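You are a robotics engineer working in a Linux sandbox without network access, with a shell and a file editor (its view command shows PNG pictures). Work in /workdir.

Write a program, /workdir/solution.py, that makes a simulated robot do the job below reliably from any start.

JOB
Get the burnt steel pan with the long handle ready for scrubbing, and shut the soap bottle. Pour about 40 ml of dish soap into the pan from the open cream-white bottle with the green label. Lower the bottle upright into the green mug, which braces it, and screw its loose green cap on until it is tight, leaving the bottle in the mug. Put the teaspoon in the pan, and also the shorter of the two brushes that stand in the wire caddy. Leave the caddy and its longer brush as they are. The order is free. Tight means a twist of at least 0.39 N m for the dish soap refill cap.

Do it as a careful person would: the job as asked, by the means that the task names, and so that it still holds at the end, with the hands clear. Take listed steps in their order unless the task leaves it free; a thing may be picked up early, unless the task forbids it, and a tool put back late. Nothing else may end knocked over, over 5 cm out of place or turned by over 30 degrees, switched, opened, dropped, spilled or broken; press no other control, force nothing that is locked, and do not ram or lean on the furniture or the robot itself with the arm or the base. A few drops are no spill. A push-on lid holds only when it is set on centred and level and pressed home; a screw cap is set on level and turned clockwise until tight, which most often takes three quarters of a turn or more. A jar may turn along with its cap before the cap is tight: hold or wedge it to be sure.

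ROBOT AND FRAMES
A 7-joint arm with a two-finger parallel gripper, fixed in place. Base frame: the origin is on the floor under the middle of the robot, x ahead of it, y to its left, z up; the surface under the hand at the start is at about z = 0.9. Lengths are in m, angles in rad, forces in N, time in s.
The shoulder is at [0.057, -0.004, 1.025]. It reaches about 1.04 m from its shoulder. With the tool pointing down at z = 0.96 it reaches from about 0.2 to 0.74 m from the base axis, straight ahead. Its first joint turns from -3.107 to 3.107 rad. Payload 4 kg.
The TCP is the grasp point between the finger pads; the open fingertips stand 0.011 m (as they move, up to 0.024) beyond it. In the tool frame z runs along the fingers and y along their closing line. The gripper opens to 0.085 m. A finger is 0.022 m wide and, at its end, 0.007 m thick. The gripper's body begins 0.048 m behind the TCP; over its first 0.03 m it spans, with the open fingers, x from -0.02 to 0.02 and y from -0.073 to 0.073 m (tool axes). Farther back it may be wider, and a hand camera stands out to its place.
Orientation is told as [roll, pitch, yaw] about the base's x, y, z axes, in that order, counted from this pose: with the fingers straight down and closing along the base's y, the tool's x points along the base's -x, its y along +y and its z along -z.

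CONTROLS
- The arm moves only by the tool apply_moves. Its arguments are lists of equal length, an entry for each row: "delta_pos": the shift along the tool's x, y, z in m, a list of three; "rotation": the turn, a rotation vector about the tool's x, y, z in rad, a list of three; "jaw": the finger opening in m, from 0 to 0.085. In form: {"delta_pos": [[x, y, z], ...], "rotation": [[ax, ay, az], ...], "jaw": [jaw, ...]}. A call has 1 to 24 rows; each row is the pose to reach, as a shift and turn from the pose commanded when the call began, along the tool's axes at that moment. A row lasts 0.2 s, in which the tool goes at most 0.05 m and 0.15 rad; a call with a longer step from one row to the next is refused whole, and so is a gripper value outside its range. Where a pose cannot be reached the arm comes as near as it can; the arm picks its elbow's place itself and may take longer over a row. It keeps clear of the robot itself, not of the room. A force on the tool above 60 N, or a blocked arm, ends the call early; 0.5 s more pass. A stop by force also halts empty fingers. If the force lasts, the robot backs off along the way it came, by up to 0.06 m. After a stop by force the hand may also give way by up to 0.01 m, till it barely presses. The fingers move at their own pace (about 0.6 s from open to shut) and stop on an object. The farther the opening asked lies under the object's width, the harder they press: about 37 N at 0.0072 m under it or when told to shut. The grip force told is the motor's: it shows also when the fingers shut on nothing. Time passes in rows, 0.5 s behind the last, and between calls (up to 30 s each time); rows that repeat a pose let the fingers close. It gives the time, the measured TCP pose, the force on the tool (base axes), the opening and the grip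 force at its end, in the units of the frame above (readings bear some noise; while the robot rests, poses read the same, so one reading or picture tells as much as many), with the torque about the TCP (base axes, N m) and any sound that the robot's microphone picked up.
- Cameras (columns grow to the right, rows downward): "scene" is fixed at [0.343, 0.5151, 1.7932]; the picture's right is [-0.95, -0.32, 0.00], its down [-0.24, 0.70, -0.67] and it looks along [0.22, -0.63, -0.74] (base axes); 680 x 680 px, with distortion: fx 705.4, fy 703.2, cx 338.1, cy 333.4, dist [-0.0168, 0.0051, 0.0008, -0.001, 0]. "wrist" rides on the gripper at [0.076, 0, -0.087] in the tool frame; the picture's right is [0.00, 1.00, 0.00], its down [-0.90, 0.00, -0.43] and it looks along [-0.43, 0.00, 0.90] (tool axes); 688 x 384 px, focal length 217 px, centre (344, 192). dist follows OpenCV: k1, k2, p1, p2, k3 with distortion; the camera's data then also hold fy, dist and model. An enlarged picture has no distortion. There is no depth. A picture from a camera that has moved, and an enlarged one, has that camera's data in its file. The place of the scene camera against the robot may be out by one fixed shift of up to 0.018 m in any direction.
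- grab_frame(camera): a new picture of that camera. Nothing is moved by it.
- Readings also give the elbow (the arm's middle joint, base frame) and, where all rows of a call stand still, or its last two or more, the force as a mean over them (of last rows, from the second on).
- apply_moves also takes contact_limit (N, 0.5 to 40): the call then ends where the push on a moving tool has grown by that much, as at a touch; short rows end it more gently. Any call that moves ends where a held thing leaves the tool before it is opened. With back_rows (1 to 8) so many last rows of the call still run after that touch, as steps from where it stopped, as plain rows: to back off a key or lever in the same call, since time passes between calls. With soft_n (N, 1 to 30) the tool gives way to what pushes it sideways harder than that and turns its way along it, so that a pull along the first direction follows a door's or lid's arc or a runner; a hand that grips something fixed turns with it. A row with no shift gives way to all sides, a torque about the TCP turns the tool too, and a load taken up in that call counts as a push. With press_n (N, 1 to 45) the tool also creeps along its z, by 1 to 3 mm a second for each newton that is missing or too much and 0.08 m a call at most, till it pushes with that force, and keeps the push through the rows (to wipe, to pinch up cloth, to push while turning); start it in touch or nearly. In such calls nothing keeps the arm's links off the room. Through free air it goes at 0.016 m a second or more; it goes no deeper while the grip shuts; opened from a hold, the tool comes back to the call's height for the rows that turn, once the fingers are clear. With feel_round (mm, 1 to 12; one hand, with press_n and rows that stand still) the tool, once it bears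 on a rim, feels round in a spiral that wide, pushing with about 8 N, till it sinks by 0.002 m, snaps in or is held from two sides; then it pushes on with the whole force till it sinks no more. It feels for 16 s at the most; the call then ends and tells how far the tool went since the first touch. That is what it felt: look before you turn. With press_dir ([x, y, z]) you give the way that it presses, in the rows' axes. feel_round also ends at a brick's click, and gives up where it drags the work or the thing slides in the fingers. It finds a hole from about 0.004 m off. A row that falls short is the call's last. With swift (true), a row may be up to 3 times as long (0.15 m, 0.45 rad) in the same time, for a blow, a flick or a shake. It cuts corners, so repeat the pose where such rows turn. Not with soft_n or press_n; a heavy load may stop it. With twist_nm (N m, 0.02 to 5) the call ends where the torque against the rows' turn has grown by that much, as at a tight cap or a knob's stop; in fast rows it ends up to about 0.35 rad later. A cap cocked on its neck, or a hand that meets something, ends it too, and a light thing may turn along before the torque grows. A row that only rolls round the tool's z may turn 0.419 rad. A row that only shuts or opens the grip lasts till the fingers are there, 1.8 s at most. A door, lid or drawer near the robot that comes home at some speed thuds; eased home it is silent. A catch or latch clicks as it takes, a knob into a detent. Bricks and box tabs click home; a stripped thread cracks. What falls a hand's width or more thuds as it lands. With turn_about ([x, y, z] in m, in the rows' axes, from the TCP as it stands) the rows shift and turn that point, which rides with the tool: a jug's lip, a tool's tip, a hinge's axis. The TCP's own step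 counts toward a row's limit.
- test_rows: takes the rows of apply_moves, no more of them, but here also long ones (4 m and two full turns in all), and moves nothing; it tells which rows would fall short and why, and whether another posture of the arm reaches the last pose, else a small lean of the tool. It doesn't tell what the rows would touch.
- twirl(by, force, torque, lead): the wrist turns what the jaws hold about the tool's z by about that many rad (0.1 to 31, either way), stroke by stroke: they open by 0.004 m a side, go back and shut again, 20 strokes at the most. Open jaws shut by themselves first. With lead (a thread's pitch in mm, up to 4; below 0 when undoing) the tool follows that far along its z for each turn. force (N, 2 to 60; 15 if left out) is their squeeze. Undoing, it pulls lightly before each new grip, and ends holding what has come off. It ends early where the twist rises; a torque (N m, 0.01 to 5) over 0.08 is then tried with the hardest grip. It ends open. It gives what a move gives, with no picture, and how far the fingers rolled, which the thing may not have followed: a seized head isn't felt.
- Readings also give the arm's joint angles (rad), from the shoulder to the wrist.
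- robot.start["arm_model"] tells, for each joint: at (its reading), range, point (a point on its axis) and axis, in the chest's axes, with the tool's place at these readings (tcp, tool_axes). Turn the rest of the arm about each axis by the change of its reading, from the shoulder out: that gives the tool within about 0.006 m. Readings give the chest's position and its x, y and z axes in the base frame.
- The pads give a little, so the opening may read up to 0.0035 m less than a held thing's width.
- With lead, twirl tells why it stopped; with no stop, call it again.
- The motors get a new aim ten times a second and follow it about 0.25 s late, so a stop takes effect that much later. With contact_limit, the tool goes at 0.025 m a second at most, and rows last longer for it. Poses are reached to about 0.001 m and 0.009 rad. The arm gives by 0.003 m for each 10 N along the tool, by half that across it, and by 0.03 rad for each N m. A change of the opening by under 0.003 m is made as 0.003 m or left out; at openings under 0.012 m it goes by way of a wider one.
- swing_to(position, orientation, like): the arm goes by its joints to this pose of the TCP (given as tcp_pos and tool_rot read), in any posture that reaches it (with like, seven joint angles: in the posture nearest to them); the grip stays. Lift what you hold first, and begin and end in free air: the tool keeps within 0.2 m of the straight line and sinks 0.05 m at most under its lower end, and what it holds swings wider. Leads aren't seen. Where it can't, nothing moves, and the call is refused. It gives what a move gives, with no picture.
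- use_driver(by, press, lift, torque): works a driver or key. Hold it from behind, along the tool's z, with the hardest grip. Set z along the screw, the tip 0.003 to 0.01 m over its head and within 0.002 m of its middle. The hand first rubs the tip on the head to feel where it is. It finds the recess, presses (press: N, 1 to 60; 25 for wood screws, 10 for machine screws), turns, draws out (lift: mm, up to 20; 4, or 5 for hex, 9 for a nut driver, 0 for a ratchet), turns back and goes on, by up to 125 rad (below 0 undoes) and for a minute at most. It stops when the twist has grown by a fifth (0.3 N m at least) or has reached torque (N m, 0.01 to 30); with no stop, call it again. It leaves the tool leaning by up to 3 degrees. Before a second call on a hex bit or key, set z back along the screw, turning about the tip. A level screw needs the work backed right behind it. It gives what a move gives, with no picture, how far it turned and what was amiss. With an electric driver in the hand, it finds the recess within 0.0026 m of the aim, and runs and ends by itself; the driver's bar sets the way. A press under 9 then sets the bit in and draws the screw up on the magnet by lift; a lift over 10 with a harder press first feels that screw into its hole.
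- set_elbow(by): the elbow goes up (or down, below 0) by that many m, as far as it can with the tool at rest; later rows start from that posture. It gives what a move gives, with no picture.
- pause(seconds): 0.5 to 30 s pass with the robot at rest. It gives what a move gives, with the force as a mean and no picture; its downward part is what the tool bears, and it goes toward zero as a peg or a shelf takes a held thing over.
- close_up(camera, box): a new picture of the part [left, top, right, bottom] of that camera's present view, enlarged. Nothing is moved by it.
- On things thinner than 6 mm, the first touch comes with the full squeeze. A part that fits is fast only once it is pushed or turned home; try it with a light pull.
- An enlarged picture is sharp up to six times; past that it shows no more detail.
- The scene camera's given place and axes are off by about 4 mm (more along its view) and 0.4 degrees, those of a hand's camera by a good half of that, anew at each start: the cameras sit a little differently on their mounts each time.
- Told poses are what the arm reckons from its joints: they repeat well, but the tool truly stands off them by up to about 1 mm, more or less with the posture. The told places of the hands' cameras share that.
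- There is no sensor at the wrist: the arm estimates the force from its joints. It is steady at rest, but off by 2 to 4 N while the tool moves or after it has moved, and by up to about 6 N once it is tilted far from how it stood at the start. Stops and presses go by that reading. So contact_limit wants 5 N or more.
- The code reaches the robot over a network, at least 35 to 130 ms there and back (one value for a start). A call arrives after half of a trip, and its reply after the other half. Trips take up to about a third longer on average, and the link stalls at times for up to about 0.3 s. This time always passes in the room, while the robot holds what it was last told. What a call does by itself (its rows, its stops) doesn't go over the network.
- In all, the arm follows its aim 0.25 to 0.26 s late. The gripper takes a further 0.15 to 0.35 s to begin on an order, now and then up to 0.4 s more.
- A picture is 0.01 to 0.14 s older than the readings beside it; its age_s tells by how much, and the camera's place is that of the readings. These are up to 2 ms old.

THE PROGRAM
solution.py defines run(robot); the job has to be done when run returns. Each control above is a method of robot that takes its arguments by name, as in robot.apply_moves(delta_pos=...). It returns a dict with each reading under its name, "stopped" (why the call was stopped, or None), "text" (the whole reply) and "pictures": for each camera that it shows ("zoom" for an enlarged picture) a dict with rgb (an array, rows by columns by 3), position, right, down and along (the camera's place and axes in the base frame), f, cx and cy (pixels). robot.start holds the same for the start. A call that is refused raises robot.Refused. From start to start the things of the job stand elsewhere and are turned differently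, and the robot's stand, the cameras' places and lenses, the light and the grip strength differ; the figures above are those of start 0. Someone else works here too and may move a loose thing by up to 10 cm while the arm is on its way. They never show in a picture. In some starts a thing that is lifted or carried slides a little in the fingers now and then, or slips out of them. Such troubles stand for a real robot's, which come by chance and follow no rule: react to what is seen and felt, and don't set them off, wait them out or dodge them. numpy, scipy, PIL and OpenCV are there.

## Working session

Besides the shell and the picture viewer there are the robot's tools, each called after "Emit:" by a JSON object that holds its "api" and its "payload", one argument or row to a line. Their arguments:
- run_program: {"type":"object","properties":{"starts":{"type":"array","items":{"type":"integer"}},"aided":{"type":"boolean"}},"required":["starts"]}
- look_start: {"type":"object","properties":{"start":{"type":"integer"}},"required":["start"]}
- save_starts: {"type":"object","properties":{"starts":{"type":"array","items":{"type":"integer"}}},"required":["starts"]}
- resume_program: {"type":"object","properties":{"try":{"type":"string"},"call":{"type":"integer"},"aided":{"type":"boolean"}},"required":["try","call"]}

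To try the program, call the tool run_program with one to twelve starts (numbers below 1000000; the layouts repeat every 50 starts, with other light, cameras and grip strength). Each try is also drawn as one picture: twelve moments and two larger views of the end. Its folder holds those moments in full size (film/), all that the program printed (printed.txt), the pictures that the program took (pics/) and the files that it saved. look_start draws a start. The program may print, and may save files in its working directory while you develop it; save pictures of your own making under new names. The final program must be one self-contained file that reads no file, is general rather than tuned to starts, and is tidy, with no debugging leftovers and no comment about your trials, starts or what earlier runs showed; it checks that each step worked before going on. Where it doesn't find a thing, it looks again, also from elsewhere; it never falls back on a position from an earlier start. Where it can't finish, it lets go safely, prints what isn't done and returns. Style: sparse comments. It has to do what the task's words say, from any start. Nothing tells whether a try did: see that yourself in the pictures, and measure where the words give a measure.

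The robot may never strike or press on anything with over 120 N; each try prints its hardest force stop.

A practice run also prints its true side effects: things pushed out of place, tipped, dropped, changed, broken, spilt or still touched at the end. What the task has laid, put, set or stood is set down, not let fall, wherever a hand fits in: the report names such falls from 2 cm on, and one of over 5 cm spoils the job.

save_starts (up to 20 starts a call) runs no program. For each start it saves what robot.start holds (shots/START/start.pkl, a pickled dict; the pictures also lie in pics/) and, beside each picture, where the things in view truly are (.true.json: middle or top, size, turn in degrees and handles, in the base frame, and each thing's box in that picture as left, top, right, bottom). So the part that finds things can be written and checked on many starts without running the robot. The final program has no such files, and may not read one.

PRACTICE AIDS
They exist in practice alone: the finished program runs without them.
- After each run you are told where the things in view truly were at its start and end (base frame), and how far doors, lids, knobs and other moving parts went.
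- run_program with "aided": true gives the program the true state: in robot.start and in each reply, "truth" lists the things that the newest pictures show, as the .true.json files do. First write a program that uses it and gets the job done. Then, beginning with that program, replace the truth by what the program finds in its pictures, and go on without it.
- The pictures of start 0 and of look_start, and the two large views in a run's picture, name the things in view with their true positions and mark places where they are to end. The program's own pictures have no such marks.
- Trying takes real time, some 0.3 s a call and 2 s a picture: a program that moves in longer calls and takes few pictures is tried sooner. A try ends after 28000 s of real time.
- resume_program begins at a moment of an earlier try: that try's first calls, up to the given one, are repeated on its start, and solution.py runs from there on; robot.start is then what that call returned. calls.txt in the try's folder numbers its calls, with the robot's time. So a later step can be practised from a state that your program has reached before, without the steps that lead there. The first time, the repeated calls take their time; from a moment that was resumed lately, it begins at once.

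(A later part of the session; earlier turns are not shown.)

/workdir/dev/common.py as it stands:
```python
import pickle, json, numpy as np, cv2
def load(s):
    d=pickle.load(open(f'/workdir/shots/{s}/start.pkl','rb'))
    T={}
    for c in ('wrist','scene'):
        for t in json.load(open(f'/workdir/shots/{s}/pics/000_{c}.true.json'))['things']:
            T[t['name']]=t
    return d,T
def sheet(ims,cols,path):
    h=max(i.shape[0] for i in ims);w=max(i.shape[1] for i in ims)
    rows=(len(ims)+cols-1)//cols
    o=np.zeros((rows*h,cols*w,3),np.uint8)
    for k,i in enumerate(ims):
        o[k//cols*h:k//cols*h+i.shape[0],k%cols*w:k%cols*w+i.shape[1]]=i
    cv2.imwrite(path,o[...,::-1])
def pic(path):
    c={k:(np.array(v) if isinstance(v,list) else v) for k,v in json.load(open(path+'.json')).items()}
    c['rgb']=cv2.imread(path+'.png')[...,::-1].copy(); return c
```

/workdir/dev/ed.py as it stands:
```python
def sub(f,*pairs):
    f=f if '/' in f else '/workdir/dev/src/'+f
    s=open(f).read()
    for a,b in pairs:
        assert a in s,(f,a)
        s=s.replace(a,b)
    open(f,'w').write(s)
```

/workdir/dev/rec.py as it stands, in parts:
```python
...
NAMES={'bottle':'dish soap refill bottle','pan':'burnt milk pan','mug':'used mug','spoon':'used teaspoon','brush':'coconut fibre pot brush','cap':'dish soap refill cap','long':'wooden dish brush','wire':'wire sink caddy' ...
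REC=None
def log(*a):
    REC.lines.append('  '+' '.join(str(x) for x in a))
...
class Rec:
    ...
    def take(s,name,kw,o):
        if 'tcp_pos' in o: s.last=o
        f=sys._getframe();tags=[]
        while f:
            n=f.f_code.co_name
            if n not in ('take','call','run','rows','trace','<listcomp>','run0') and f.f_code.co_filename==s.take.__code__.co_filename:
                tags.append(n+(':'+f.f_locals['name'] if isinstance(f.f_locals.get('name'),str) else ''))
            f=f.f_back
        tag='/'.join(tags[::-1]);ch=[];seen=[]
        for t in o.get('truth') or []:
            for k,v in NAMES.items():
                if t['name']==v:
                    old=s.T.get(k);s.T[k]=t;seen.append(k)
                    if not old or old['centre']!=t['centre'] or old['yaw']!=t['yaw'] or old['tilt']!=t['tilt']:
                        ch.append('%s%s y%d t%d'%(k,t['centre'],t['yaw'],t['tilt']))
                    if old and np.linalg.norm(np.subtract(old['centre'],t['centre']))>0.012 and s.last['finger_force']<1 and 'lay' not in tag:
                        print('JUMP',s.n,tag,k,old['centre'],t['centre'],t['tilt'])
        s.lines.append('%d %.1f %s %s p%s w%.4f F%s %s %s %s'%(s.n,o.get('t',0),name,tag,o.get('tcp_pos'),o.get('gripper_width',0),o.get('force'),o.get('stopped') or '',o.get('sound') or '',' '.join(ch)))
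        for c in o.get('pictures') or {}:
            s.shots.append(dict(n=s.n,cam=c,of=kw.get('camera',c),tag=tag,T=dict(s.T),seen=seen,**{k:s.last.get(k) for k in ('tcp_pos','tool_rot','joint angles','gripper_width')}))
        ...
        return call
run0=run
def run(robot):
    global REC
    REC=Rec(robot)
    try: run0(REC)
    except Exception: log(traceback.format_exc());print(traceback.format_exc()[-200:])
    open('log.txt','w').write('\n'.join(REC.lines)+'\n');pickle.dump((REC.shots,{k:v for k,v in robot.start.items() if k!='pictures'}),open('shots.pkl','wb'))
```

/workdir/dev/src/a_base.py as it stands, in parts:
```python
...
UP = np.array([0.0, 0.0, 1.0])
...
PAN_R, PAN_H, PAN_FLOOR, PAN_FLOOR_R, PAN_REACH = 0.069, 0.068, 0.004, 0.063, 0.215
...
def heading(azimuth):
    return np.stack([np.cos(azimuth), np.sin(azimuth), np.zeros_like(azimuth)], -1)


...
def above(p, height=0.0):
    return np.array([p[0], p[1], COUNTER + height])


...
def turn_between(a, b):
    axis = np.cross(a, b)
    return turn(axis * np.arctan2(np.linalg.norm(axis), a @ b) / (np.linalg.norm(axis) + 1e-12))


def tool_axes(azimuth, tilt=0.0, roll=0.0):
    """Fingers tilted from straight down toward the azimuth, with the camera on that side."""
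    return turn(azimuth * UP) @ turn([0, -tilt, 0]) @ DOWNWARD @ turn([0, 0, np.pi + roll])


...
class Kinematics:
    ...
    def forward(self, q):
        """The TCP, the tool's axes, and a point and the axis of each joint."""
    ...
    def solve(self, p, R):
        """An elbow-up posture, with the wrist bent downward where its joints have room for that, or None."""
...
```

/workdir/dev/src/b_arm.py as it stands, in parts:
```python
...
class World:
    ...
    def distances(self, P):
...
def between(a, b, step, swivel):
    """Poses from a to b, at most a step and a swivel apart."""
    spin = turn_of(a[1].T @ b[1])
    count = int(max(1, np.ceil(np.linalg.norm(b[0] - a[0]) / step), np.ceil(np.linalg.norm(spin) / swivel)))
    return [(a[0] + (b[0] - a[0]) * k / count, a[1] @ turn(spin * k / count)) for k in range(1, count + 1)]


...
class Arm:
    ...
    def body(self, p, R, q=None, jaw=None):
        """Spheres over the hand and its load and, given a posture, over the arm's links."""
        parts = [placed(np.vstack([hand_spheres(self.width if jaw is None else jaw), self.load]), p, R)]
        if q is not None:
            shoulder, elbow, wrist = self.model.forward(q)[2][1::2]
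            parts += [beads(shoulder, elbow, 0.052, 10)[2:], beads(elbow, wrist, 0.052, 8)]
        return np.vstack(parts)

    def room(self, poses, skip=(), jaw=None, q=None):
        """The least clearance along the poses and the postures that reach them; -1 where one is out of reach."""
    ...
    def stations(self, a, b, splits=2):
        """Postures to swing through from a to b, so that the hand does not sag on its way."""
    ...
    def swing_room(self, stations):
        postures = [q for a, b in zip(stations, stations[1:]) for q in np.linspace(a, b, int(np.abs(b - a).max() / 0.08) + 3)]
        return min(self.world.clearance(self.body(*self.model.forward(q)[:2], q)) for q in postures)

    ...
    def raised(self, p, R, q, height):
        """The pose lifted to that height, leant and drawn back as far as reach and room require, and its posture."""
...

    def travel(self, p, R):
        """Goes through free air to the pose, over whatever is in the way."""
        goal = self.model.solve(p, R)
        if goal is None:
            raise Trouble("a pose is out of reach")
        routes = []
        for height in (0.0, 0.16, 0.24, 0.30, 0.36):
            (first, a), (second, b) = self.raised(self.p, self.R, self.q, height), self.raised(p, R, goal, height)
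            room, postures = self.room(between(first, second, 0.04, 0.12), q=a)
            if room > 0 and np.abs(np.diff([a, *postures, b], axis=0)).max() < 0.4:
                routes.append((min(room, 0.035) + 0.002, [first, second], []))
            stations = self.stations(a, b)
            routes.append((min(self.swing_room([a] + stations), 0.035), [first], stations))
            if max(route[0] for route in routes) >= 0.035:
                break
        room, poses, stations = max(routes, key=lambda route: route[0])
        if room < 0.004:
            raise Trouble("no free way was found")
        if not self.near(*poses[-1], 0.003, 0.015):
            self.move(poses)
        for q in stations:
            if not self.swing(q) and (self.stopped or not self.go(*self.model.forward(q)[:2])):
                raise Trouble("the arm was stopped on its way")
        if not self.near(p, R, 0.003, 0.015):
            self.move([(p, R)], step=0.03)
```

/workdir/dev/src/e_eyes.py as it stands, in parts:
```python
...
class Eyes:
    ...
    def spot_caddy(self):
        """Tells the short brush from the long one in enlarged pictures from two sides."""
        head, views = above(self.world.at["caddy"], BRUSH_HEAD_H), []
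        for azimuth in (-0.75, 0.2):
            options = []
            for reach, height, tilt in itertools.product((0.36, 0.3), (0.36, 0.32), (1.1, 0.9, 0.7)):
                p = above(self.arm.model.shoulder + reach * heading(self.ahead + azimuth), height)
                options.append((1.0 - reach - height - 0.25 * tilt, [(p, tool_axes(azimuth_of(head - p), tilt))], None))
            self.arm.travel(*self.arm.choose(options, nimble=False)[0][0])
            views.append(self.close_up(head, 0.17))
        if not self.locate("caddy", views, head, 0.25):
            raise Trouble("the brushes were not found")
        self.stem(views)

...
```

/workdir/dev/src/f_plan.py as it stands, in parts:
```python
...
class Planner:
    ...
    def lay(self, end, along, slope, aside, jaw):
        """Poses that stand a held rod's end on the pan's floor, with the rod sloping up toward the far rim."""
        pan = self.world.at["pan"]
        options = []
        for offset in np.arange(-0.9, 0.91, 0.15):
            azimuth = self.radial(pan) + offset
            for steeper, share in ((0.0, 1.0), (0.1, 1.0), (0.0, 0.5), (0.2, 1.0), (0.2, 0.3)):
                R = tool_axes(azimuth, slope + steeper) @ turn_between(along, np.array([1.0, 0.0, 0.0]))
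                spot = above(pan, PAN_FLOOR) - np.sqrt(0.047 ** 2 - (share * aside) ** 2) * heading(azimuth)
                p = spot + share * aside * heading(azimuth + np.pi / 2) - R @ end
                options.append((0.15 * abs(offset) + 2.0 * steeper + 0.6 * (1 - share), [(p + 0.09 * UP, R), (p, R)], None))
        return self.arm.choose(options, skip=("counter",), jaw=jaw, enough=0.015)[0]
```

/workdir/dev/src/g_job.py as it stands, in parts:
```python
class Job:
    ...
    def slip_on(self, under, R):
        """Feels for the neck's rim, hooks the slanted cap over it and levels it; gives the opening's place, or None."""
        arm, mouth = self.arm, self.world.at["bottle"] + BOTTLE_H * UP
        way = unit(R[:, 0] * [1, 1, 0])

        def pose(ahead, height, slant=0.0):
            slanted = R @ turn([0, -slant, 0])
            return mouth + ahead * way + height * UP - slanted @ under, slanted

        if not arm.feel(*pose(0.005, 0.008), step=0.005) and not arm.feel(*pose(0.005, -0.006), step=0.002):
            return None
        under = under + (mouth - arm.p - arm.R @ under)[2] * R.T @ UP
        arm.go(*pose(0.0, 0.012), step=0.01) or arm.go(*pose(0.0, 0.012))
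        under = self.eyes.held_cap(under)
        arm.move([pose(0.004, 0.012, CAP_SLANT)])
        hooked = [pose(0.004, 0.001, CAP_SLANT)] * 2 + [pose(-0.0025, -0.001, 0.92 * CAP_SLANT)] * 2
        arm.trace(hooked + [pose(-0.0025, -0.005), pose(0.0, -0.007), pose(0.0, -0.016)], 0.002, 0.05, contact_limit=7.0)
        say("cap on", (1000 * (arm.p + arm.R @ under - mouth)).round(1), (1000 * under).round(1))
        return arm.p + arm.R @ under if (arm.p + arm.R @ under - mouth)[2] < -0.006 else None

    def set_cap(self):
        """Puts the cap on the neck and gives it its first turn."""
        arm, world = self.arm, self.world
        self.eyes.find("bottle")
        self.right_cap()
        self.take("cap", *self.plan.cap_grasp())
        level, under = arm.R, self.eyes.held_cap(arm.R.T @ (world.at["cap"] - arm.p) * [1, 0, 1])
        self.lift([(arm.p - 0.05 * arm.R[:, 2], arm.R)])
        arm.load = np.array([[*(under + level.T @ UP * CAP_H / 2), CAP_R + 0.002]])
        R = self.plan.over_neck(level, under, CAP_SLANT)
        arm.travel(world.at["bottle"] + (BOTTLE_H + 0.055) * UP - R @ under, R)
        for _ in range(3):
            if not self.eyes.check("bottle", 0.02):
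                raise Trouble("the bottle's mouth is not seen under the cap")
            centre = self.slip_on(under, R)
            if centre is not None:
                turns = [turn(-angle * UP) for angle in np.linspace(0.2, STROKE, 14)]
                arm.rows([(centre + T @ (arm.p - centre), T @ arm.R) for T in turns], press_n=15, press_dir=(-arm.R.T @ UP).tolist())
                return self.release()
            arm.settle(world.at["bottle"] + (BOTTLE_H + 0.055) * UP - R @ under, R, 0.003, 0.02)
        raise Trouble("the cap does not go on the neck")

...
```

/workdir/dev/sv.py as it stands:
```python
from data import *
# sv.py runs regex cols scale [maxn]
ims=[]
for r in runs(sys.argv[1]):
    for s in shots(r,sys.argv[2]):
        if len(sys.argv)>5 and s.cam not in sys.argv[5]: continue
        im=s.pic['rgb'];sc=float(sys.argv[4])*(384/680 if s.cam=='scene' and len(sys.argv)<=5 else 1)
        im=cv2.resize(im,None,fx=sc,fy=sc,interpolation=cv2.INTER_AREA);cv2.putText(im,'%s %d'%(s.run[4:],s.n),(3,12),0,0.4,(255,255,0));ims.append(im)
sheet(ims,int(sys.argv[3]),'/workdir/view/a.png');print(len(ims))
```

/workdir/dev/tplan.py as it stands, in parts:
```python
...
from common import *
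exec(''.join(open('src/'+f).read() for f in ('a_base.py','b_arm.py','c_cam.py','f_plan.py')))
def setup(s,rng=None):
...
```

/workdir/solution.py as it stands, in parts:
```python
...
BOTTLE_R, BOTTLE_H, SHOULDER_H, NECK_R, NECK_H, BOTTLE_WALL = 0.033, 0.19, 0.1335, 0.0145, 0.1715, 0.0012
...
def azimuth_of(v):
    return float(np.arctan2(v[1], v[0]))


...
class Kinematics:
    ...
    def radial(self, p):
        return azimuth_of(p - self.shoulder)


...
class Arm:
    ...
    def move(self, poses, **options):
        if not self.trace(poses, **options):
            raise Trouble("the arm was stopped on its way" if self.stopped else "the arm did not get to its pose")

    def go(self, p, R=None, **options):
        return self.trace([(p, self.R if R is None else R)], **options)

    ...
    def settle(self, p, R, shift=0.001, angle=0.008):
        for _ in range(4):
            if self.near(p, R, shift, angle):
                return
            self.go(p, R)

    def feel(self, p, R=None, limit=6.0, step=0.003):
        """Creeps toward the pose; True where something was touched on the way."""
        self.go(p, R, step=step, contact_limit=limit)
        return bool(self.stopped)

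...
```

```bash
cd /workdir/dev; export OMP_NUM_THREADS=1; cat > fake_more.py <<'E'
import os
if os.environ.get('DBG'):
    def choose(options,skip=(),jaw=None,a=a,W=W,c=a.choose,**k):
        try: return c(options,skip,jaw,**k)
        except Trouble:
            for o in options[::max(1,len(options)//14)]:
                r,Q=a.room(o[1],skip,jaw);p,R=o[1][-1];q=a.model.solve(p,R);B=a.body(p,R,q,jaw)
                print(p.round(2),R[:,2].round(2),round(r,3),None if q is None else q.round(1),min((round(float((d-B[:,3]).min()),3),n,int((d-B[:,3]).argmin())) for n,d in W.distances(B[:,:3]) if n not in skip))
            raise
    a.choose=choose
E
DBG=1 python fake.py "[0]" 2>&1 | tail -13; DBG=1 python fake.py "[43]" 2>&1 | tail -20
```

```text
[ 0.2  -0.33  1.26] [ 0.69  0.56 -0.45] -1.0 None (0.295, 'bottle', 23)
[ 0.2  -0.33  1.26] [ 0.61  0.49 -0.62] -1.0 None (0.295, 'bottle', 23)
[ 0.2  -0.33  1.26] [ 0.5   0.4  -0.76] -1.0 None (0.295, 'bottle', 23)
[ 0.2  -0.33  1.22] [ 0.69  0.56 -0.45] -1.0 None (0.263, 'mug', 14)
[ 0.2  -0.33  1.22] [ 0.61  0.49 -0.62] -1.0 None (0.263, 'mug', 14)
[ 0.2  -0.33  1.22] [ 0.5   0.4  -0.76] -1.0 None (0.263, 'mug', 14)
[ 0.18 -0.28  1.26] [ 0.74  0.5  -0.45] -1.0 None (0.287, 'mug', 14)
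[ 0.18 -0.28  1.26] [ 0.65  0.44 -0.62] -1.0 None (0.287, 'mug', 14)
[ 0.18 -0.28  1.26] [ 0.53  0.36 -0.76] -1.0 None (0.287, 'mug', 14)
[ 0.18 -0.28  1.22] [ 0.74  0.5  -0.45] -1.0 None (0.251, 'mug', 14)
[ 0.18 -0.28  1.22] [ 0.65  0.44 -0.62] -1.0 None (0.251, 'mug', 14)
[ 0.18 -0.28  1.22] [ 0.53  0.36 -0.76] -1.0 None (0.251, 'mug', 14)
0  [survey there is no room for the hand spot_caddy/choose/choose] 62/3 84/1 30/1 36/1 
[ 0.87 -0.23  0.96] [ 0.13 -0.3  -0.95] -1.0 None (-0.014, 'pan', 40)
[ 0.86 -0.22  0.97] [ 0.2  -0.47 -0.86] -1.0 None (0.01, 'pan', 40)
[ 0.86 -0.22  0.97] [ 0.26 -0.43 -0.86] -1.0 None (0.009, 'pan', 40)
[ 0.87 -0.23  0.96] [ 0.21 -0.25 -0.95] -1.0 None (-0.014, 'pan', 40)
[ 0.87 -0.22  0.97] [ 0.31 -0.28 -0.91] -1.0 None (-0.003, 'pan', 40)
[ 0.87 -0.22  0.96] [ 0.27 -0.18 -0.95] -1.0 None (-0.014, 'pan', 40)
[ 0.86 -0.22  0.97] [ 0.43 -0.27 -0.86] -1.0 [-0.2  1.  -0.   0.5  0.2  1.1 -0.4] (0.01, 'pan', 40)
[ 0.86 -0.21  0.97] [ 0.46 -0.21 -0.86] -1.0 [-0.2  1.  -0.   0.6  0.1  1.  -0.2] (0.009, 'pan', 40)
[ 0.87 -0.22  0.96] [ 0.31 -0.09 -0.95] -1.0 None (-0.014, 'pan', 40)
[ 0.86 -0.21  0.97] [ 0.41 -0.05 -0.91] -1.0 None (-0.003, 'pan', 40)
[ 0.87 -0.21  0.96] [ 0.32  0.01 -0.95] -1.0 None (-0.014, 'pan', 40)
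[ 0.85 -0.22  0.97] [ 0.51  0.01 -0.86] -1.0 [-0.3  1.  -0.   0.5 -0.2  1.1  0.4] (0.01, 'pan', 40)
[ 0.85 -0.21  0.97] [ 0.5   0.09 -0.86] -1.0 [-0.4  1.1 -0.   0.5 -0.3  1.2  0.6] (0.009, 'pan', 40)
[ 0.87 -0.21  0.96] [ 0.31  0.1  -0.95] -1.0 None (-0.014, 'pan', 40)
[ 0.86 -0.21  0.97] [ 0.37  0.19 -0.91] -1.0 None (-0.003, 'pan', 40)
[ 0.86 -0.2   0.96] [ 0.26  0.19 -0.95] -1.0 None (-0.014, 'pan', 40)
[ 0.85 -0.22  0.97] [ 0.41  0.3  -0.86] -1.0 None (0.01, 'pan', 40)
43  60/1 64/3 84/1 32/1 [brush there is no room for the hand lay/lay/choose/choose] 
```

```bash
cd /workdir/dev; export OMP_NUM_THREADS=1; python - <<'E'
from ed import *
sub('e_eyes.py',("itertools.product((0.36, 0.3), (0.36, 0.32), (1.1, 0.9, 0.7))","itertools.product((0.36, 0.42, 0.48), (1.1, 0.9, 0.7))"),("for reach, height, tilt in","for reach, tilt in"),
("heading(self.ahead + azimuth), height)","heading(self.ahead + azimuth), 0.36)"),("1.0 - reach - height - 0.25 * tilt","reach - 0.25 * tilt"))
sub('f_plan.py',('''            for steeper, share in ((0.0, 1.0), (0.1, 1.0), (0.0, 0.5), (0.2, 1.0), (0.2, 0.3)):
                R = tool_axes(azimuth, slope + steeper) @ turn_between(along, np.array([1.0, 0.0, 0.0]))
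                spot = above(pan, PAN_FLOOR) - np.sqrt(0.047 ** 2 - (share * aside) ** 2) * heading(azimuth)
                p = spot + share * aside * heading(azimuth + np.pi / 2) - R @ end
                options.append((0.15 * abs(offset) + 2.0 * steeper + 0.6 * (1 - share), [(p + 0.09 * UP, R), (p, R)], None))
''','''            for steeper, share in ((0.0, 1.0), (0.1, 1.0), (0.0, 0.5), (0.2, 1.0), (0.2, 0.3), (0.35, 0.5), (0.55, 0.5)):
                spot = above(pan, PAN_FLOOR) - 0.047 * heading(azimuth - np.arcsin(share * aside / 0.047))
                for lean in (0.0, 0.3):
                    over, R = (tool_axes(azimuth, slope + steeper + more) @ turn_between(along, np.eye(3)[0]) for more in (lean, 0))
                    options.append((0.15 * abs(offset) + 2.0 * steeper + 0.6 * (1 - share) + 0.2 * lean,
                                    [(spot + 0.09 * UP - over @ end, over), (spot - R @ end, R)], None))
'''))
E
DBG=1 python fake.py "[0,9,14,22,43,42]" 2>&1 | tail -20
```

```text
0  [survey there is no room for the hand spot_caddy/choose/choose] 62/4 84/2 30/1 36/2 
9  [survey there is no room for the hand spot_caddy/choose/choose] 63/3 84/1 31/1 41/2 
14  58/1 64/6 79/2 25/1 [brush no free way was found lay/travel] 
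22  [survey there is no room for the hand spot_caddy/choose/choose] 63/6 85/2 32/1 41/3 
43  60/3 64/4 84/2 32/1 41/2 
42  [survey there is no room for the hand spot_caddy/choose/choose] 61/4 88/2 28/1 43/3 
```

```bash
cd /workdir/dev; export OMP_NUM_THREADS=1; DBG=1 python -u fake.py "[0]" 2>&1 | tail -10; cat >> fake_more.py <<'E'
    def travel(p,R,a=a,W=W,c=a.travel):
        try: return c(p,R)
        except Trouble:
            goal=a.model.solve(p,R);print(a.p.round(2),a.q.round(1),p.round(2),goal.round(1))
            for q in (a.q,goal):
                B=a.body(*a.model.forward(q)[:2],q);print(min((round(float((d-B[:,3]).min()),3),n,int((d-B[:,3]).argmin())) for n,d in W.distances(B[:,:3])))
            for h in (0,.16,.24,.3,.36):
                (f,x),(g,y)=a.raised(a.p,a.R,a.q,h),a.raised(p,R,goal,h);print(h,f[0].round(2),g[0].round(2),a.room(between(f,g,.04,.12),q=x)[0],a.swing_room([x]+a.stations(x,y)))
            raise
    a.travel=travel
E
DBG=1 python -u fake.py "[14]" 2>&1 | tail -10
```

```text
[ 0.2  -0.33  1.26] [ 0.69  0.56 -0.45] -1.0 None (0.295, 'bottle', 23)
[ 0.2  -0.33  1.26] [ 0.61  0.49 -0.62] -1.0 None (0.295, 'bottle', 23)
[ 0.2  -0.33  1.26] [ 0.5   0.4  -0.76] -1.0 None (0.295, 'bottle', 23)
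[ 0.22 -0.39  1.26] [ 0.65  0.61 -0.45] -1.0 None (0.304, 'bottle', 23)
[ 0.22 -0.39  1.26] [ 0.57  0.54 -0.62] -1.0 None (0.304, 'bottle', 23)
[ 0.22 -0.39  1.26] [ 0.47  0.44 -0.76] -1.0 None (0.304, 'bottle', 23)
[ 0.25 -0.44  1.26] [ 0.6   0.66 -0.45] -1.0 None (0.323, 'bottle', 23)
[ 0.25 -0.44  1.26] [ 0.53  0.58 -0.62] -1.0 None (0.323, 'bottle', 23)
[ 0.25 -0.44  1.26] [ 0.44  0.47 -0.76] -1.0 None (0.323, 'bottle', 23)
0  [survey there is no room for the hand spot_caddy/choose/choose] 62/4 84/2 30/1 36/2 
[0.68 0.19 1.11] [ 0.5  0.5 -0.   2.1 -0.6 -1.   0.4] [ 0.84 -0.22  1.06] [-0.3  1.   0.   0.4  0.   1.2 -0. ]
(0.068, 'caddy', 32)
(0.034, 'pan', 32)
0 [0.68 0.19 1.11] [ 0.84 -0.22  1.06] 0.024177233138410133 -0.07550850324271921
0.16 [0.68 0.19 1.11] [ 0.84 -0.22  1.06] 0.024177233138410133 -0.07550850324271921
0.24 [0.68 0.19 1.14] [ 0.8  -0.21  1.14] -1.0 -0.06478833687293098
0.3 [0.68 0.19 1.2 ] [ 0.84 -0.22  1.2 ] 0.04745377986135969 -0.014672920181292008
0.36 [0.68 0.19 1.26] [ 0.84 -0.22  1.26] -1.0 0.002126555778621215
14  58/1 64/4 79/2 25/1 [brush no free way was found lay/travel/travel] 
```

```bash
cd /workdir/dev; export OMP_NUM_THREADS=1; python - <<'E'
from ed import *
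sub('e_eyes.py',("for reach, tilt in itertools.product((0.36, 0.42, 0.48), (1.1, 0.9, 0.7))","for reach, tilt, aside in itertools.product((0.36, 0.42), (1.1, 0.9), (0.0, -0.3, -0.55))"),
("reach - 0.25 * tilt, [(p, tool_axes(azimuth_of(head - p), tilt))]","reach - 0.25 * (tilt + aside), [(p, tool_axes(azimuth_of(head - p) + aside, tilt))]"))
sub('b_arm.py',("def travel(self, p, R):","def travel(self, p, R, detour=True):"),
('''        if room < 0.004:
''','''        if room < 0.004 and detour:
            azimuth = self.model.radial((self.p + p) / 2)
            self.travel(above(self.model.shoulder + 0.5 * heading(azimuth), 0.36), tool_axes(azimuth, 0.9), False)
            return self.travel(p, R, False)
        if room < 0.004:
'''))
sub('./fake_more.py',("def travel(p,R,a=a","def travel(p,R,d=True,a=a"),("return c(p,R)","return c(p,R,d)"))
sub('./rec.py',("o.get('stopped') or '',o.get('sound') or ''","(o.get('stopped') or '')[:70],' '.join(l for l in o.get('text','').split('\\n') if 'tcp_pos' in o and s.n and l.split(':')[0] not in KNOWN and not l.startswith('stopped'))[:200]"),
("REC=None","REC=None\nKNOWN='t,tcp_pos,tool_rot,force,mean force,torque,gripper_width,finger_force,joint angles,elbow,chest position,chest axes'.split(',')"))
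E
DBG=1 python fake.py "[0,9,14,22,43,42]" 2>&1 | grep "^[0-9]*  " | tail -20; cat src/[a-g]_*.py rec.py > ../solution.py
```

```text
0  50/2 63/5 84/2 30/1 36/2 
9  52/1 65/4 84/2 31/1 41/2 
14  58/1 64/4 79/2 25/1 40/2 
22  52/1 66/4 85/2 32/1 41/3 
43  61/1 64/5 84/2 32/2 41/2 
42  53/2 64/4 88/2 28/1 43/3 
```

Emit:
{"api": "run_program", "payload": {
  "starts": [2,5],
  "aided": true
}}

```text
start 2: the program ran to its end; ended at 465 s after 275 calls; force stops 0; side effects: none; picture: runs/029_start2/film.png
truly, at the start (base frame, m): dish soap refill bottle middle [0.584, -0.068, 0.995], turned 106.0 degrees; burnt milk pan middle [0.763, -0.125, 0.949], turned 90.0 degrees; used mug middle [0.225, -0.411, 0.947], turned 64.0 degrees; used teaspoon middle [0.512, -0.262, 0.907], turned -146.0 degrees; coconut fibre pot brush middle [0.763, 0.185, 1.004], turned 130.0 degrees; dish soap refill cap middle [0.48, -0.1, 0.909], turned -90.0 degrees
truly, at the end (base frame, m): dish soap refill bottle middle [0.217, -0.427, 1.002], turned 70.0 degrees; burnt milk pan middle [0.763, -0.125, 0.949], turned 90.0 degrees; used mug middle [0.225, -0.411, 0.947], turned 64.0 degrees; used teaspoon middle [0.769, -0.224, 0.946], turned 165.0 degrees; coconut fibre pot brush middle [0.774, -0.196, 0.957], turned 116.0 degrees; soap pump middle [0.791, 0.078, 1.051], slid to -0.0 (shut 0.0, open 0.011); pump collar middle [0.798, 0.077, 0.985], turned -91.0 degrees; soap dispenser middle [0.798, 0.077, 0.98], turned -91.0 degrees; dish soap refill cap middle [0.488, -0.094, 0.909], turned 23.0 degrees; wire hanging clip middle [0.746, 0.118, 0.935], turned -90.0 degrees; clip jaw middle [0.722, 0.117, 0.924], turned to -0.0 degrees (shut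 -20.0, open 24.0); greasy dinner plate middle [0.575, -0.47, 0.912], turned -90.0 degrees; wire sink caddy middle [0.805, 0.135, 0.958], turned -90.0 degrees; striped knitted scrubber middle [0.729, 0.12, 0.86], its own corners [[0.726, 0.163, 0.813], [0.728, 0.088, 0.805], [0.735, 0.077, 0.906], [0.727, 0.151, 0.914]], 13% lying open; used teacup middle [0.8, -0.565, 0.931], turned -60.0 degrees
truly, parts that move: tap spout turns from 0 (shut) to 55 (open) degrees: 0 at the start, 0 to 0 on the way, 0 at the end; soap pump slides from 0 (shut) to 11 (open) mm: -0 at the start, -0 to -0 on the way, -0 at the end; cutlery unit drawer slides from 0 (shut) to 565 (open) mm: 0 at the start, 0 to 0 on the way, 0 at the end; clip jaw turns from -20 (shut) to 24 (open) degrees: -0 at the start, -0 to -0 on the way, -0 at the end; tap lever turns from 0 (shut) to 18 (open) degrees: 0 at the start, 0 to 0 on the way, 0 at the end; tap heat hub turns from 0 (shut) to 70 (open) degrees: -0 at the start, -0 to -0 on the way, -0 at the end
standing 298.9 0.0
dose -1 103 3.9 34 299.6 269.1 True
dose -1 62 3.9 11 269.7 258.3 True
hollow 0.31 None
TROUBLE cap the bottle's mouth is not seen under the cap 
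hollow 0.3 None
TROUBLE cap the bottle's mouth is not seen under the cap 
hollow 0.33 None
TROUBLE cap the bottle's mouth is not seen under the cap 
hollow 0.3 None
TROUBLE cap the bottle's mouth is not seen under the cap 
hollow 0.31 None
TROUBLE cap the arm was stopped on its way stopped in row 11: the held thing left the tool; the command
hollow 0.31 None
TROUBLE cap the bottle's mouth is not seen under the cap 
Not done: screwing the cap on (the bottle's mouth is not seen under the cap).

start 5: the program ran to its end; ended at 499 s after 301 calls; force stops 0; side effects: none; picture: runs/029_start5/film.png
truly, at the start (base frame, m): dish soap refill bottle middle [0.582, -0.147, 0.995], turned -85.0 degrees; burnt milk pan middle [0.763, -0.075, 0.949], turned 90.0 degrees; used mug middle [0.318, -0.076, 0.947], turned -62.0 degrees; used teaspoon middle [0.484, -0.169, 0.907], turned -64.0 degrees; coconut fibre pot brush middle [0.763, 0.235, 1.004], turned 130.0 degrees; used cereal bowl middle [0.32, -0.64, 0.934], turned -90.0 degrees
truly, at the end (base frame, m): dish soap refill bottle middle [0.311, -0.061, 1.002], turned -59.0 degrees; burnt milk pan middle [0.763, -0.075, 0.949], turned 90.0 degrees; used mug middle [0.318, -0.076, 0.947], turned -62.0 degrees; used teaspoon middle [0.766, -0.172, 0.943], turned 172.0 degrees; coconut fibre pot brush middle [0.774, -0.143, 0.957], turned 126.0 degrees; dish soap refill cap middle [0.575, -0.142, 0.909], turned 10.0 degrees; soap pump middle [0.791, 0.127, 1.051], slid to -0.0 (shut 0.0, open 0.011); pump collar middle [0.798, 0.127, 0.985], turned -91.0 degrees; soap dispenser middle [0.798, 0.127, 0.98], turned -91.0 degrees; wire hanging clip middle [0.747, 0.167, 0.935],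 turned -90.0 degrees; clip jaw middle [0.723, 0.167, 0.924], turned to -0.0 degrees (shut -20.0, open 24.0); greasy dinner plate middle [0.575, -0.42, 0.912], turned -90.0 degrees; wire sink caddy middle [0.805, 0.184, 0.958], turned -90.0 degrees; striped knitted scrubber middle [0.729, 0.17, 0.86], its own corners [[0.726, 0.213, 0.813], [0.727, 0.138, 0.805], [0.735, 0.127, 0.906], [0.728, 0.201, 0.914]], 15% lying open; used teacup middle [0.8, -0.515, 0.931], turned -60.0 degrees
truly, parts that move: tap spout turns from 0 (shut) to 55 (open) degrees: 0 at the start, 0 to 0 on the way, 0 at the end; soap pump slides from 0 (shut) to 11 (open) mm: -0 at the start, -0 to -0 on the way, -0 at the end; clip jaw turns from -20 (shut) to 24 (open) degrees: -0 at the start, -0 to -0 on the way, -0 at the end; tap lever turns from 0 (shut) to 18 (open) degrees: 0 at the start, 0 to 0 on the way, 0 at the end; tap heat hub turns from 0 (shut) to 70 (open) degrees: -0 at the start, -0 to -0 on the way, -0 at the end
standing 296.4 0.0
dose -1 99 4.5 34 297.7 268.4 True
dose -1 73 2.7 12 267.8 255.1 True
hollow 0.32 None
TROUBLE cap the bottle's mouth is not seen under the cap 
hollow 0.29 None
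TROUBLE cap the bottle's mouth is not seen under the cap 
hollow 0.28 None
TROUBLE cap the bottle's mouth is not seen under the cap 
hollow 0.28 None
TROUBLE cap the bottle's mouth is not seen under the cap 
hollow 0.31 None
TROUBLE cap the bottle's mouth is not seen under the cap 
hollow 0.28 None
TROUBLE cap the bottle's mouth is not seen under the cap 
Not done: screwing the cap on (the bottle's mouth is not seen under the cap).
```

```bash
cd /workdir/dev; export OMP_NUM_THREADS=1; python sv.py 029 'set_cap/check' 5 0.6 2>&1 | tail -3; grep -A2 "set_cap/check" ../runs/029*/log.txt | grep score | head
```

```text
11
../runs/029_start2/log.txt-  score 0.18
../runs/029_start2/log.txt-  score 0.2
../runs/029_start2/log.txt-  score 0.21
../runs/029_start2/log.txt-  score 0.22
../runs/029_start2/log.txt-  score 0.24
../runs/029_start5/log.txt-  score 0.23
../runs/029_start5/log.txt-  score 0.26
../runs/029_start5/log.txt-  score 0.25
../runs/029_start5/log.txt-  score 0.25
../runs/029_start5/log.txt-  score 0.26
```

View /workdir/view/a.png

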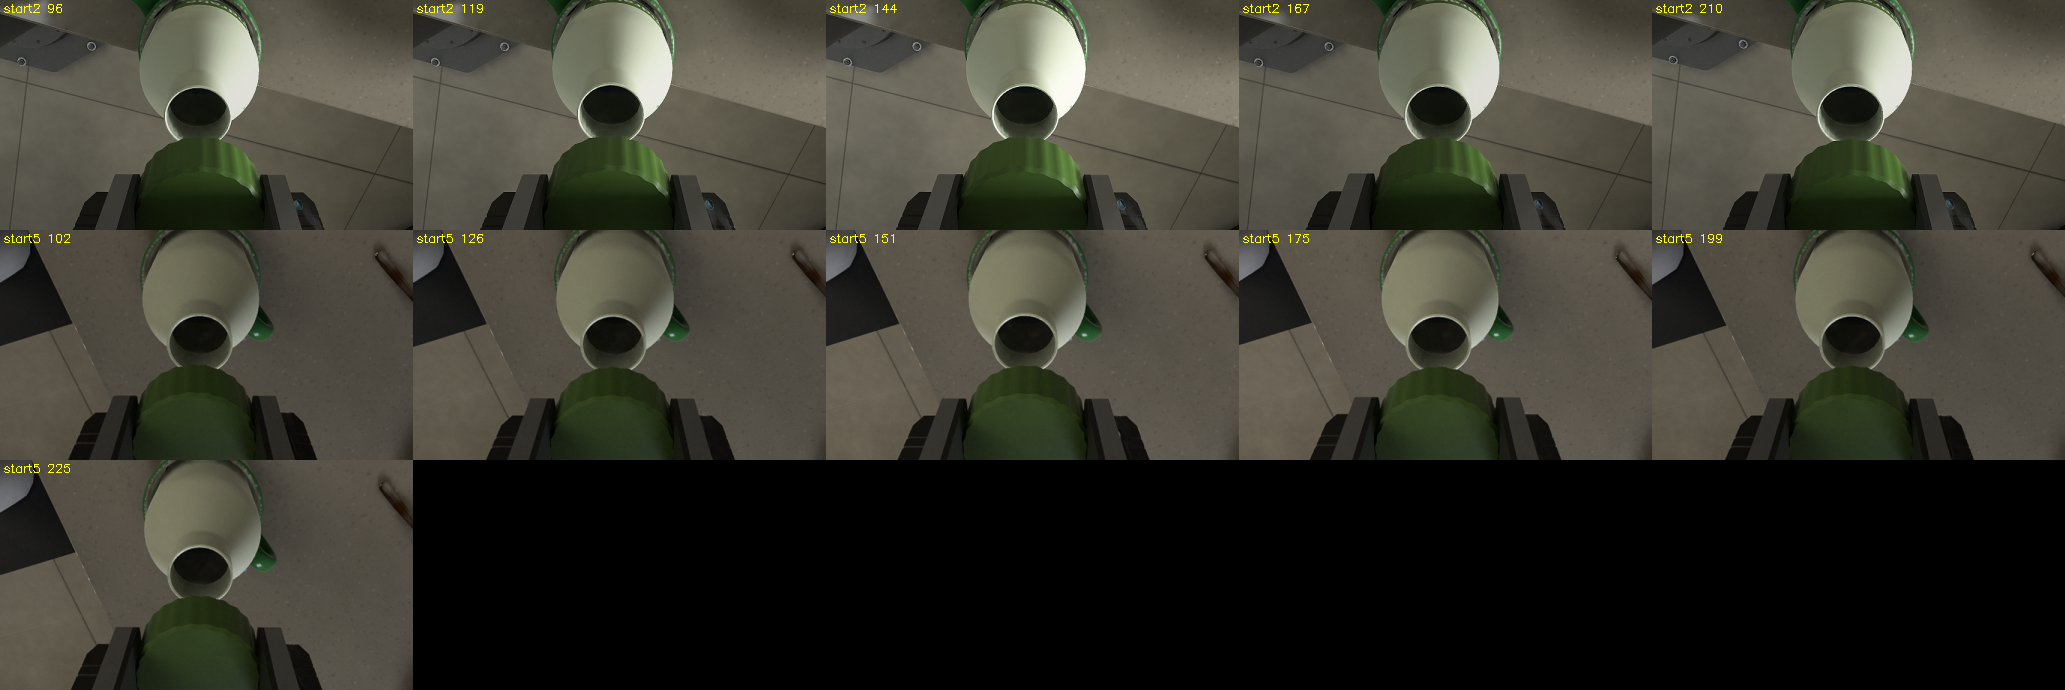

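```bash
cd /workdir/dev; export OMP_NUM_THREADS=1; python - <<'E'
from ed import *
sub('g_job.py',('''        arm.travel(world.at["bottle"] + (BOTTLE_H + 0.055) * UP - R @ under, R)
''','''        ready = world.at["bottle"] + (BOTTLE_H + 0.055) * UP - R @ under - 0.018 * R[:, 0] * [1, 1, 0]
        arm.travel(ready, R)
'''),('''            arm.settle(world.at["bottle"] + (BOTTLE_H + 0.055) * UP - R @ under, R, 0.003, 0.02)
''','''            arm.move([(arm.p + 0.02 * UP, arm.R), (ready, R)], step=0.02)
'''),('''        if not arm.feel(*pose(0.005, 0.008), step=0.005) and not arm.feel(*pose(0.005, -0.006), step=0.002):
''','''        arm.move([pose(0.005, 0.02)], step=0.02)
        if not arm.feel(*pose(0.005, -0.006), step=0.002):
'''),("        arm.go(*pose(0.0, 0.012), step=0.01) or arm.go(*pose(0.0, 0.012))\n","        arm.move([pose(0.004, 0.012)], step=0.01)\n"))
sub('./rec.py',("run0=run\n",'''SNAP={}
def snap(job):
    d=lambda o:{k:v for k,v in o.__dict__.items() if k not in ('robot','arm','world','eyes','plan','model','lens','hold','rims','planes')}
    SNAP[REC.n]=pickle.dumps(dict(job=d(job),arm=d(job.arm),eyes=d(job.eyes),world=d(job.world)))
_attempt=Job.attempt
def attempt(job,step,tries):
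    def run0():
        snap(job);log('STEP',step.__name__,REC.n);return step()
    run0.__name__=step.__name__
    return _attempt(job,run0,tries)
Job.attempt=attempt
run0=run
'''),("'<listcomp>','run0')","'<listcomp>','run0','attempt')"),("open('log.txt','w')","pickle.dump(SNAP,open('snap.pkl','wb'));open('log.txt','w')"))
E
cat > res.py <<'E'
# res.py RUN CALL 'code' : build a solution that restores the snapshot and runs code (job, robot available)
import sys,pickle,glob
run,n,code=sys.argv[1],int(sys.argv[2]),sys.argv[3]
S=pickle.load(open('/workdir/runs/%s/snap.pkl'%run,'rb'));b=S[max(k for k in S if k<=n)]
src=''.join(open(f).read() for f in sorted(glob.glob('/workdir/dev/src/[a-g]_*.py')))
src+='''
def run(robot):
    robot.start=dict(robot.start,pictures={c:robot.grab_frame(camera=c)["pictures"][c] for c in ("wrist","scene")})
    job=Job(robot);S=pickle.loads(%r)
    job.__dict__.update(S['job']);job.eyes.__dict__.update(S['eyes']);job.world.__dict__.update(S['world']);job.eyes.recalibrate=lambda *a:None
    arm,eyes,world=job.arm,job.eyes,job.world
'''%b+''.join('    '+l+'\n' for l in code.split('\n'))
open('/workdir/solution.py','w').write(src+open('/workdir/dev/rec.py').read())
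E
cat src/[a-g]_*.py rec.py > ../solution.py;  grep -h "moved \|in mug\|in pan\|stem\|tuft\|held cap\|laid\|foot\|correction" ../runs/029_start*/log.txt | grep -v "^[0-9]" | cut -c1-100 | tr '\n' ';'; grep -B1 -A6 "held thing left" ../runs/029_start2/log.txt | cut -c1-260
```

```text
  tuft 0.77;  stem 0.92;  correction [ 2.3 -0.6  4.1 -0.3 -1.   0.7] [ 0.  -0.2  0.2  0.4 -0.2 -0.2  1.2 -0.3  1.4 -0.1 -0.3;  correction [ 2.1 -0.6  4.4 -0.6 -1.7  0.6] [-0.2 -0.1  0.3  0.2 -0.2 -0.1  1.1 -0.3  1.5 -0.2 -0.6;  moved pan 0.59 0.59 [0. 0. 0.];  moved pan 0.56 0.56 [0. 0. 0.];  moved mug 0.87 0.87 [-0.003  0.003  0.   ];  foot [ 0.2166 -0.4269  0.9077];  in mug [1. 1.];  held cap [0.88 0.34] 0.72;  held cap [0.23 0.54] 0.72;  held cap [0.55 0.86] 0.75;  held cap [0.8  0.36] 0.74;  held cap [0.74 0.34] 0.74;  held cap [1.56 0.7 ] 0.71;  moved pan 0.4 0.4 [0.006 0.003 0.   ];  laid [-0.0008  0.0006  0.0011] False 0.007;  moved pan 0.62 0.63 [0.003 0.018 0.   ];  in pan 1946;  tuft 0.76;  stem 0.93;  moved pan 0.36 0.36 [0.006 0.006 0.   ];  laid [0.0007 0.0009 0.0021] False 0.0163;  moved pan 0.47 0.47 [0.006 0.003 0.   ];  in pan 2788;  tuft 0.74;  stem 0.83;  correction [ 1.7 -0.1 -1.3 -0.1 -0.8  0.4] [-0.1 -0.1  0.1  0.2 -0.1 -0.   0.9 -0.1 -0.4 -0.  -0.3;  correction [ 2.4 -0.1 -0.8 -0.6  1.5  0.8] [-0.  -0.3  0.4 -0.1 -0.3  0.3  1.2 -0.  -0.3 -0.2  0.5;  moved pan 0.56 0.56 [0. 0. 0.];  moved pan 0.56 0.56 [0. 0. 0.];  moved mug 0.87 0.87 [-0.009  0.006  0.   ];  foot [ 0.3108 -0.0596  0.9074];  in mug [1. 1.];  held cap [ 0.56 -0.26] 0.75;  held cap [ 0.37 -0.58] 0.76;  held cap [ 0.34 -0.48] 0.76;  held cap [ 0.69 -0.54] 0.78;  held cap [ 0.51 -0.47] 0.78;  held cap [ 0.29 -0.57] 0.75;  moved pan 0.39 0.39 [0.    0.003 0.   ];  laid [-0.0001  0.0004  0.0017] False 0.0073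;  moved pan 0.59 0.64 [0.006 0.018 0.   ];  in pan 1902;  tuft 0.75;  stem 0.89;  moved pan 0.3 0.34 [0.009 0.027 0.   ];  laid [ 0.0005 -0.0001  0.0016] False 0.0165;  moved pan 0.65 0.65 [ 0.    -0.003  0.   ];  in pan 3525;188 330.4 apply_moves attempt/cap/set_cap/lift p[0.4862, -0.0944, 0.9775] w0.0363 F[-0.5, 0.4, 0.3]  joints allow a turn about the tool's z of: [4.189, -4.189] cap[0.486, -0.095, 0.959] y-20 t0
189 333.3 apply_moves attempt/cap/set_cap/travel/move p[0.3589, -0.2539, 1.1587] w0.0000 F[-0.3, 0.3, 1.1] stopped in row 11: the held thing left the tool; the commanded pose is joints allow a turn about the tool's z of: [3.84, -2.443] heard: thud cap[0.393, -
  TROUBLE cap the arm was stopped on its way stopped in row 11: the held thing left the tool; the command
190 334.8 pause attempt/let_go/wait p[0.3589, -0.254, 1.1586] w0.0000 F[-0.3, 0.1, 0.9]   
191 336.4 apply_moves attempt/let_go/release/grip p[0.3589, -0.254, 1.1586] w0.0522 F[-0.3, 0.0, 0.9]  joints allow a turn about the tool's z of: [3.84, -2.443] 
192 337.7 apply_moves attempt/let_go/release/go p[0.3585, -0.254, 1.2385] w0.0522 F[0.4, 0.7, 0.6]  joints allow a turn about the tool's z of: [3.84, -2.443] 
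193 339.1 apply_moves attempt/let_go/grip p[0.3584, -0.2539, 1.2384] w0.0847 F[0.2, 0.8, 1.0]  joints allow a turn about the tool's z of: [3.84, -2.443] 
194 342.1 apply_moves attempt/cap/set_cap/find:bottle/confirm:bottle/hover:bottle/travel/move p[0.2, -0.3844, 1.1516] w0.0847 F[1.5, 1.6, 0.8]  joints allow a turn about the tool's z of: [2.967, -2.967] 
195 0.0 close_up attempt/cap/set_cap/find:bottle/confirm:bottle/check:bottle/glance:bottle/close_up pNone w0.0000 FNone   
```

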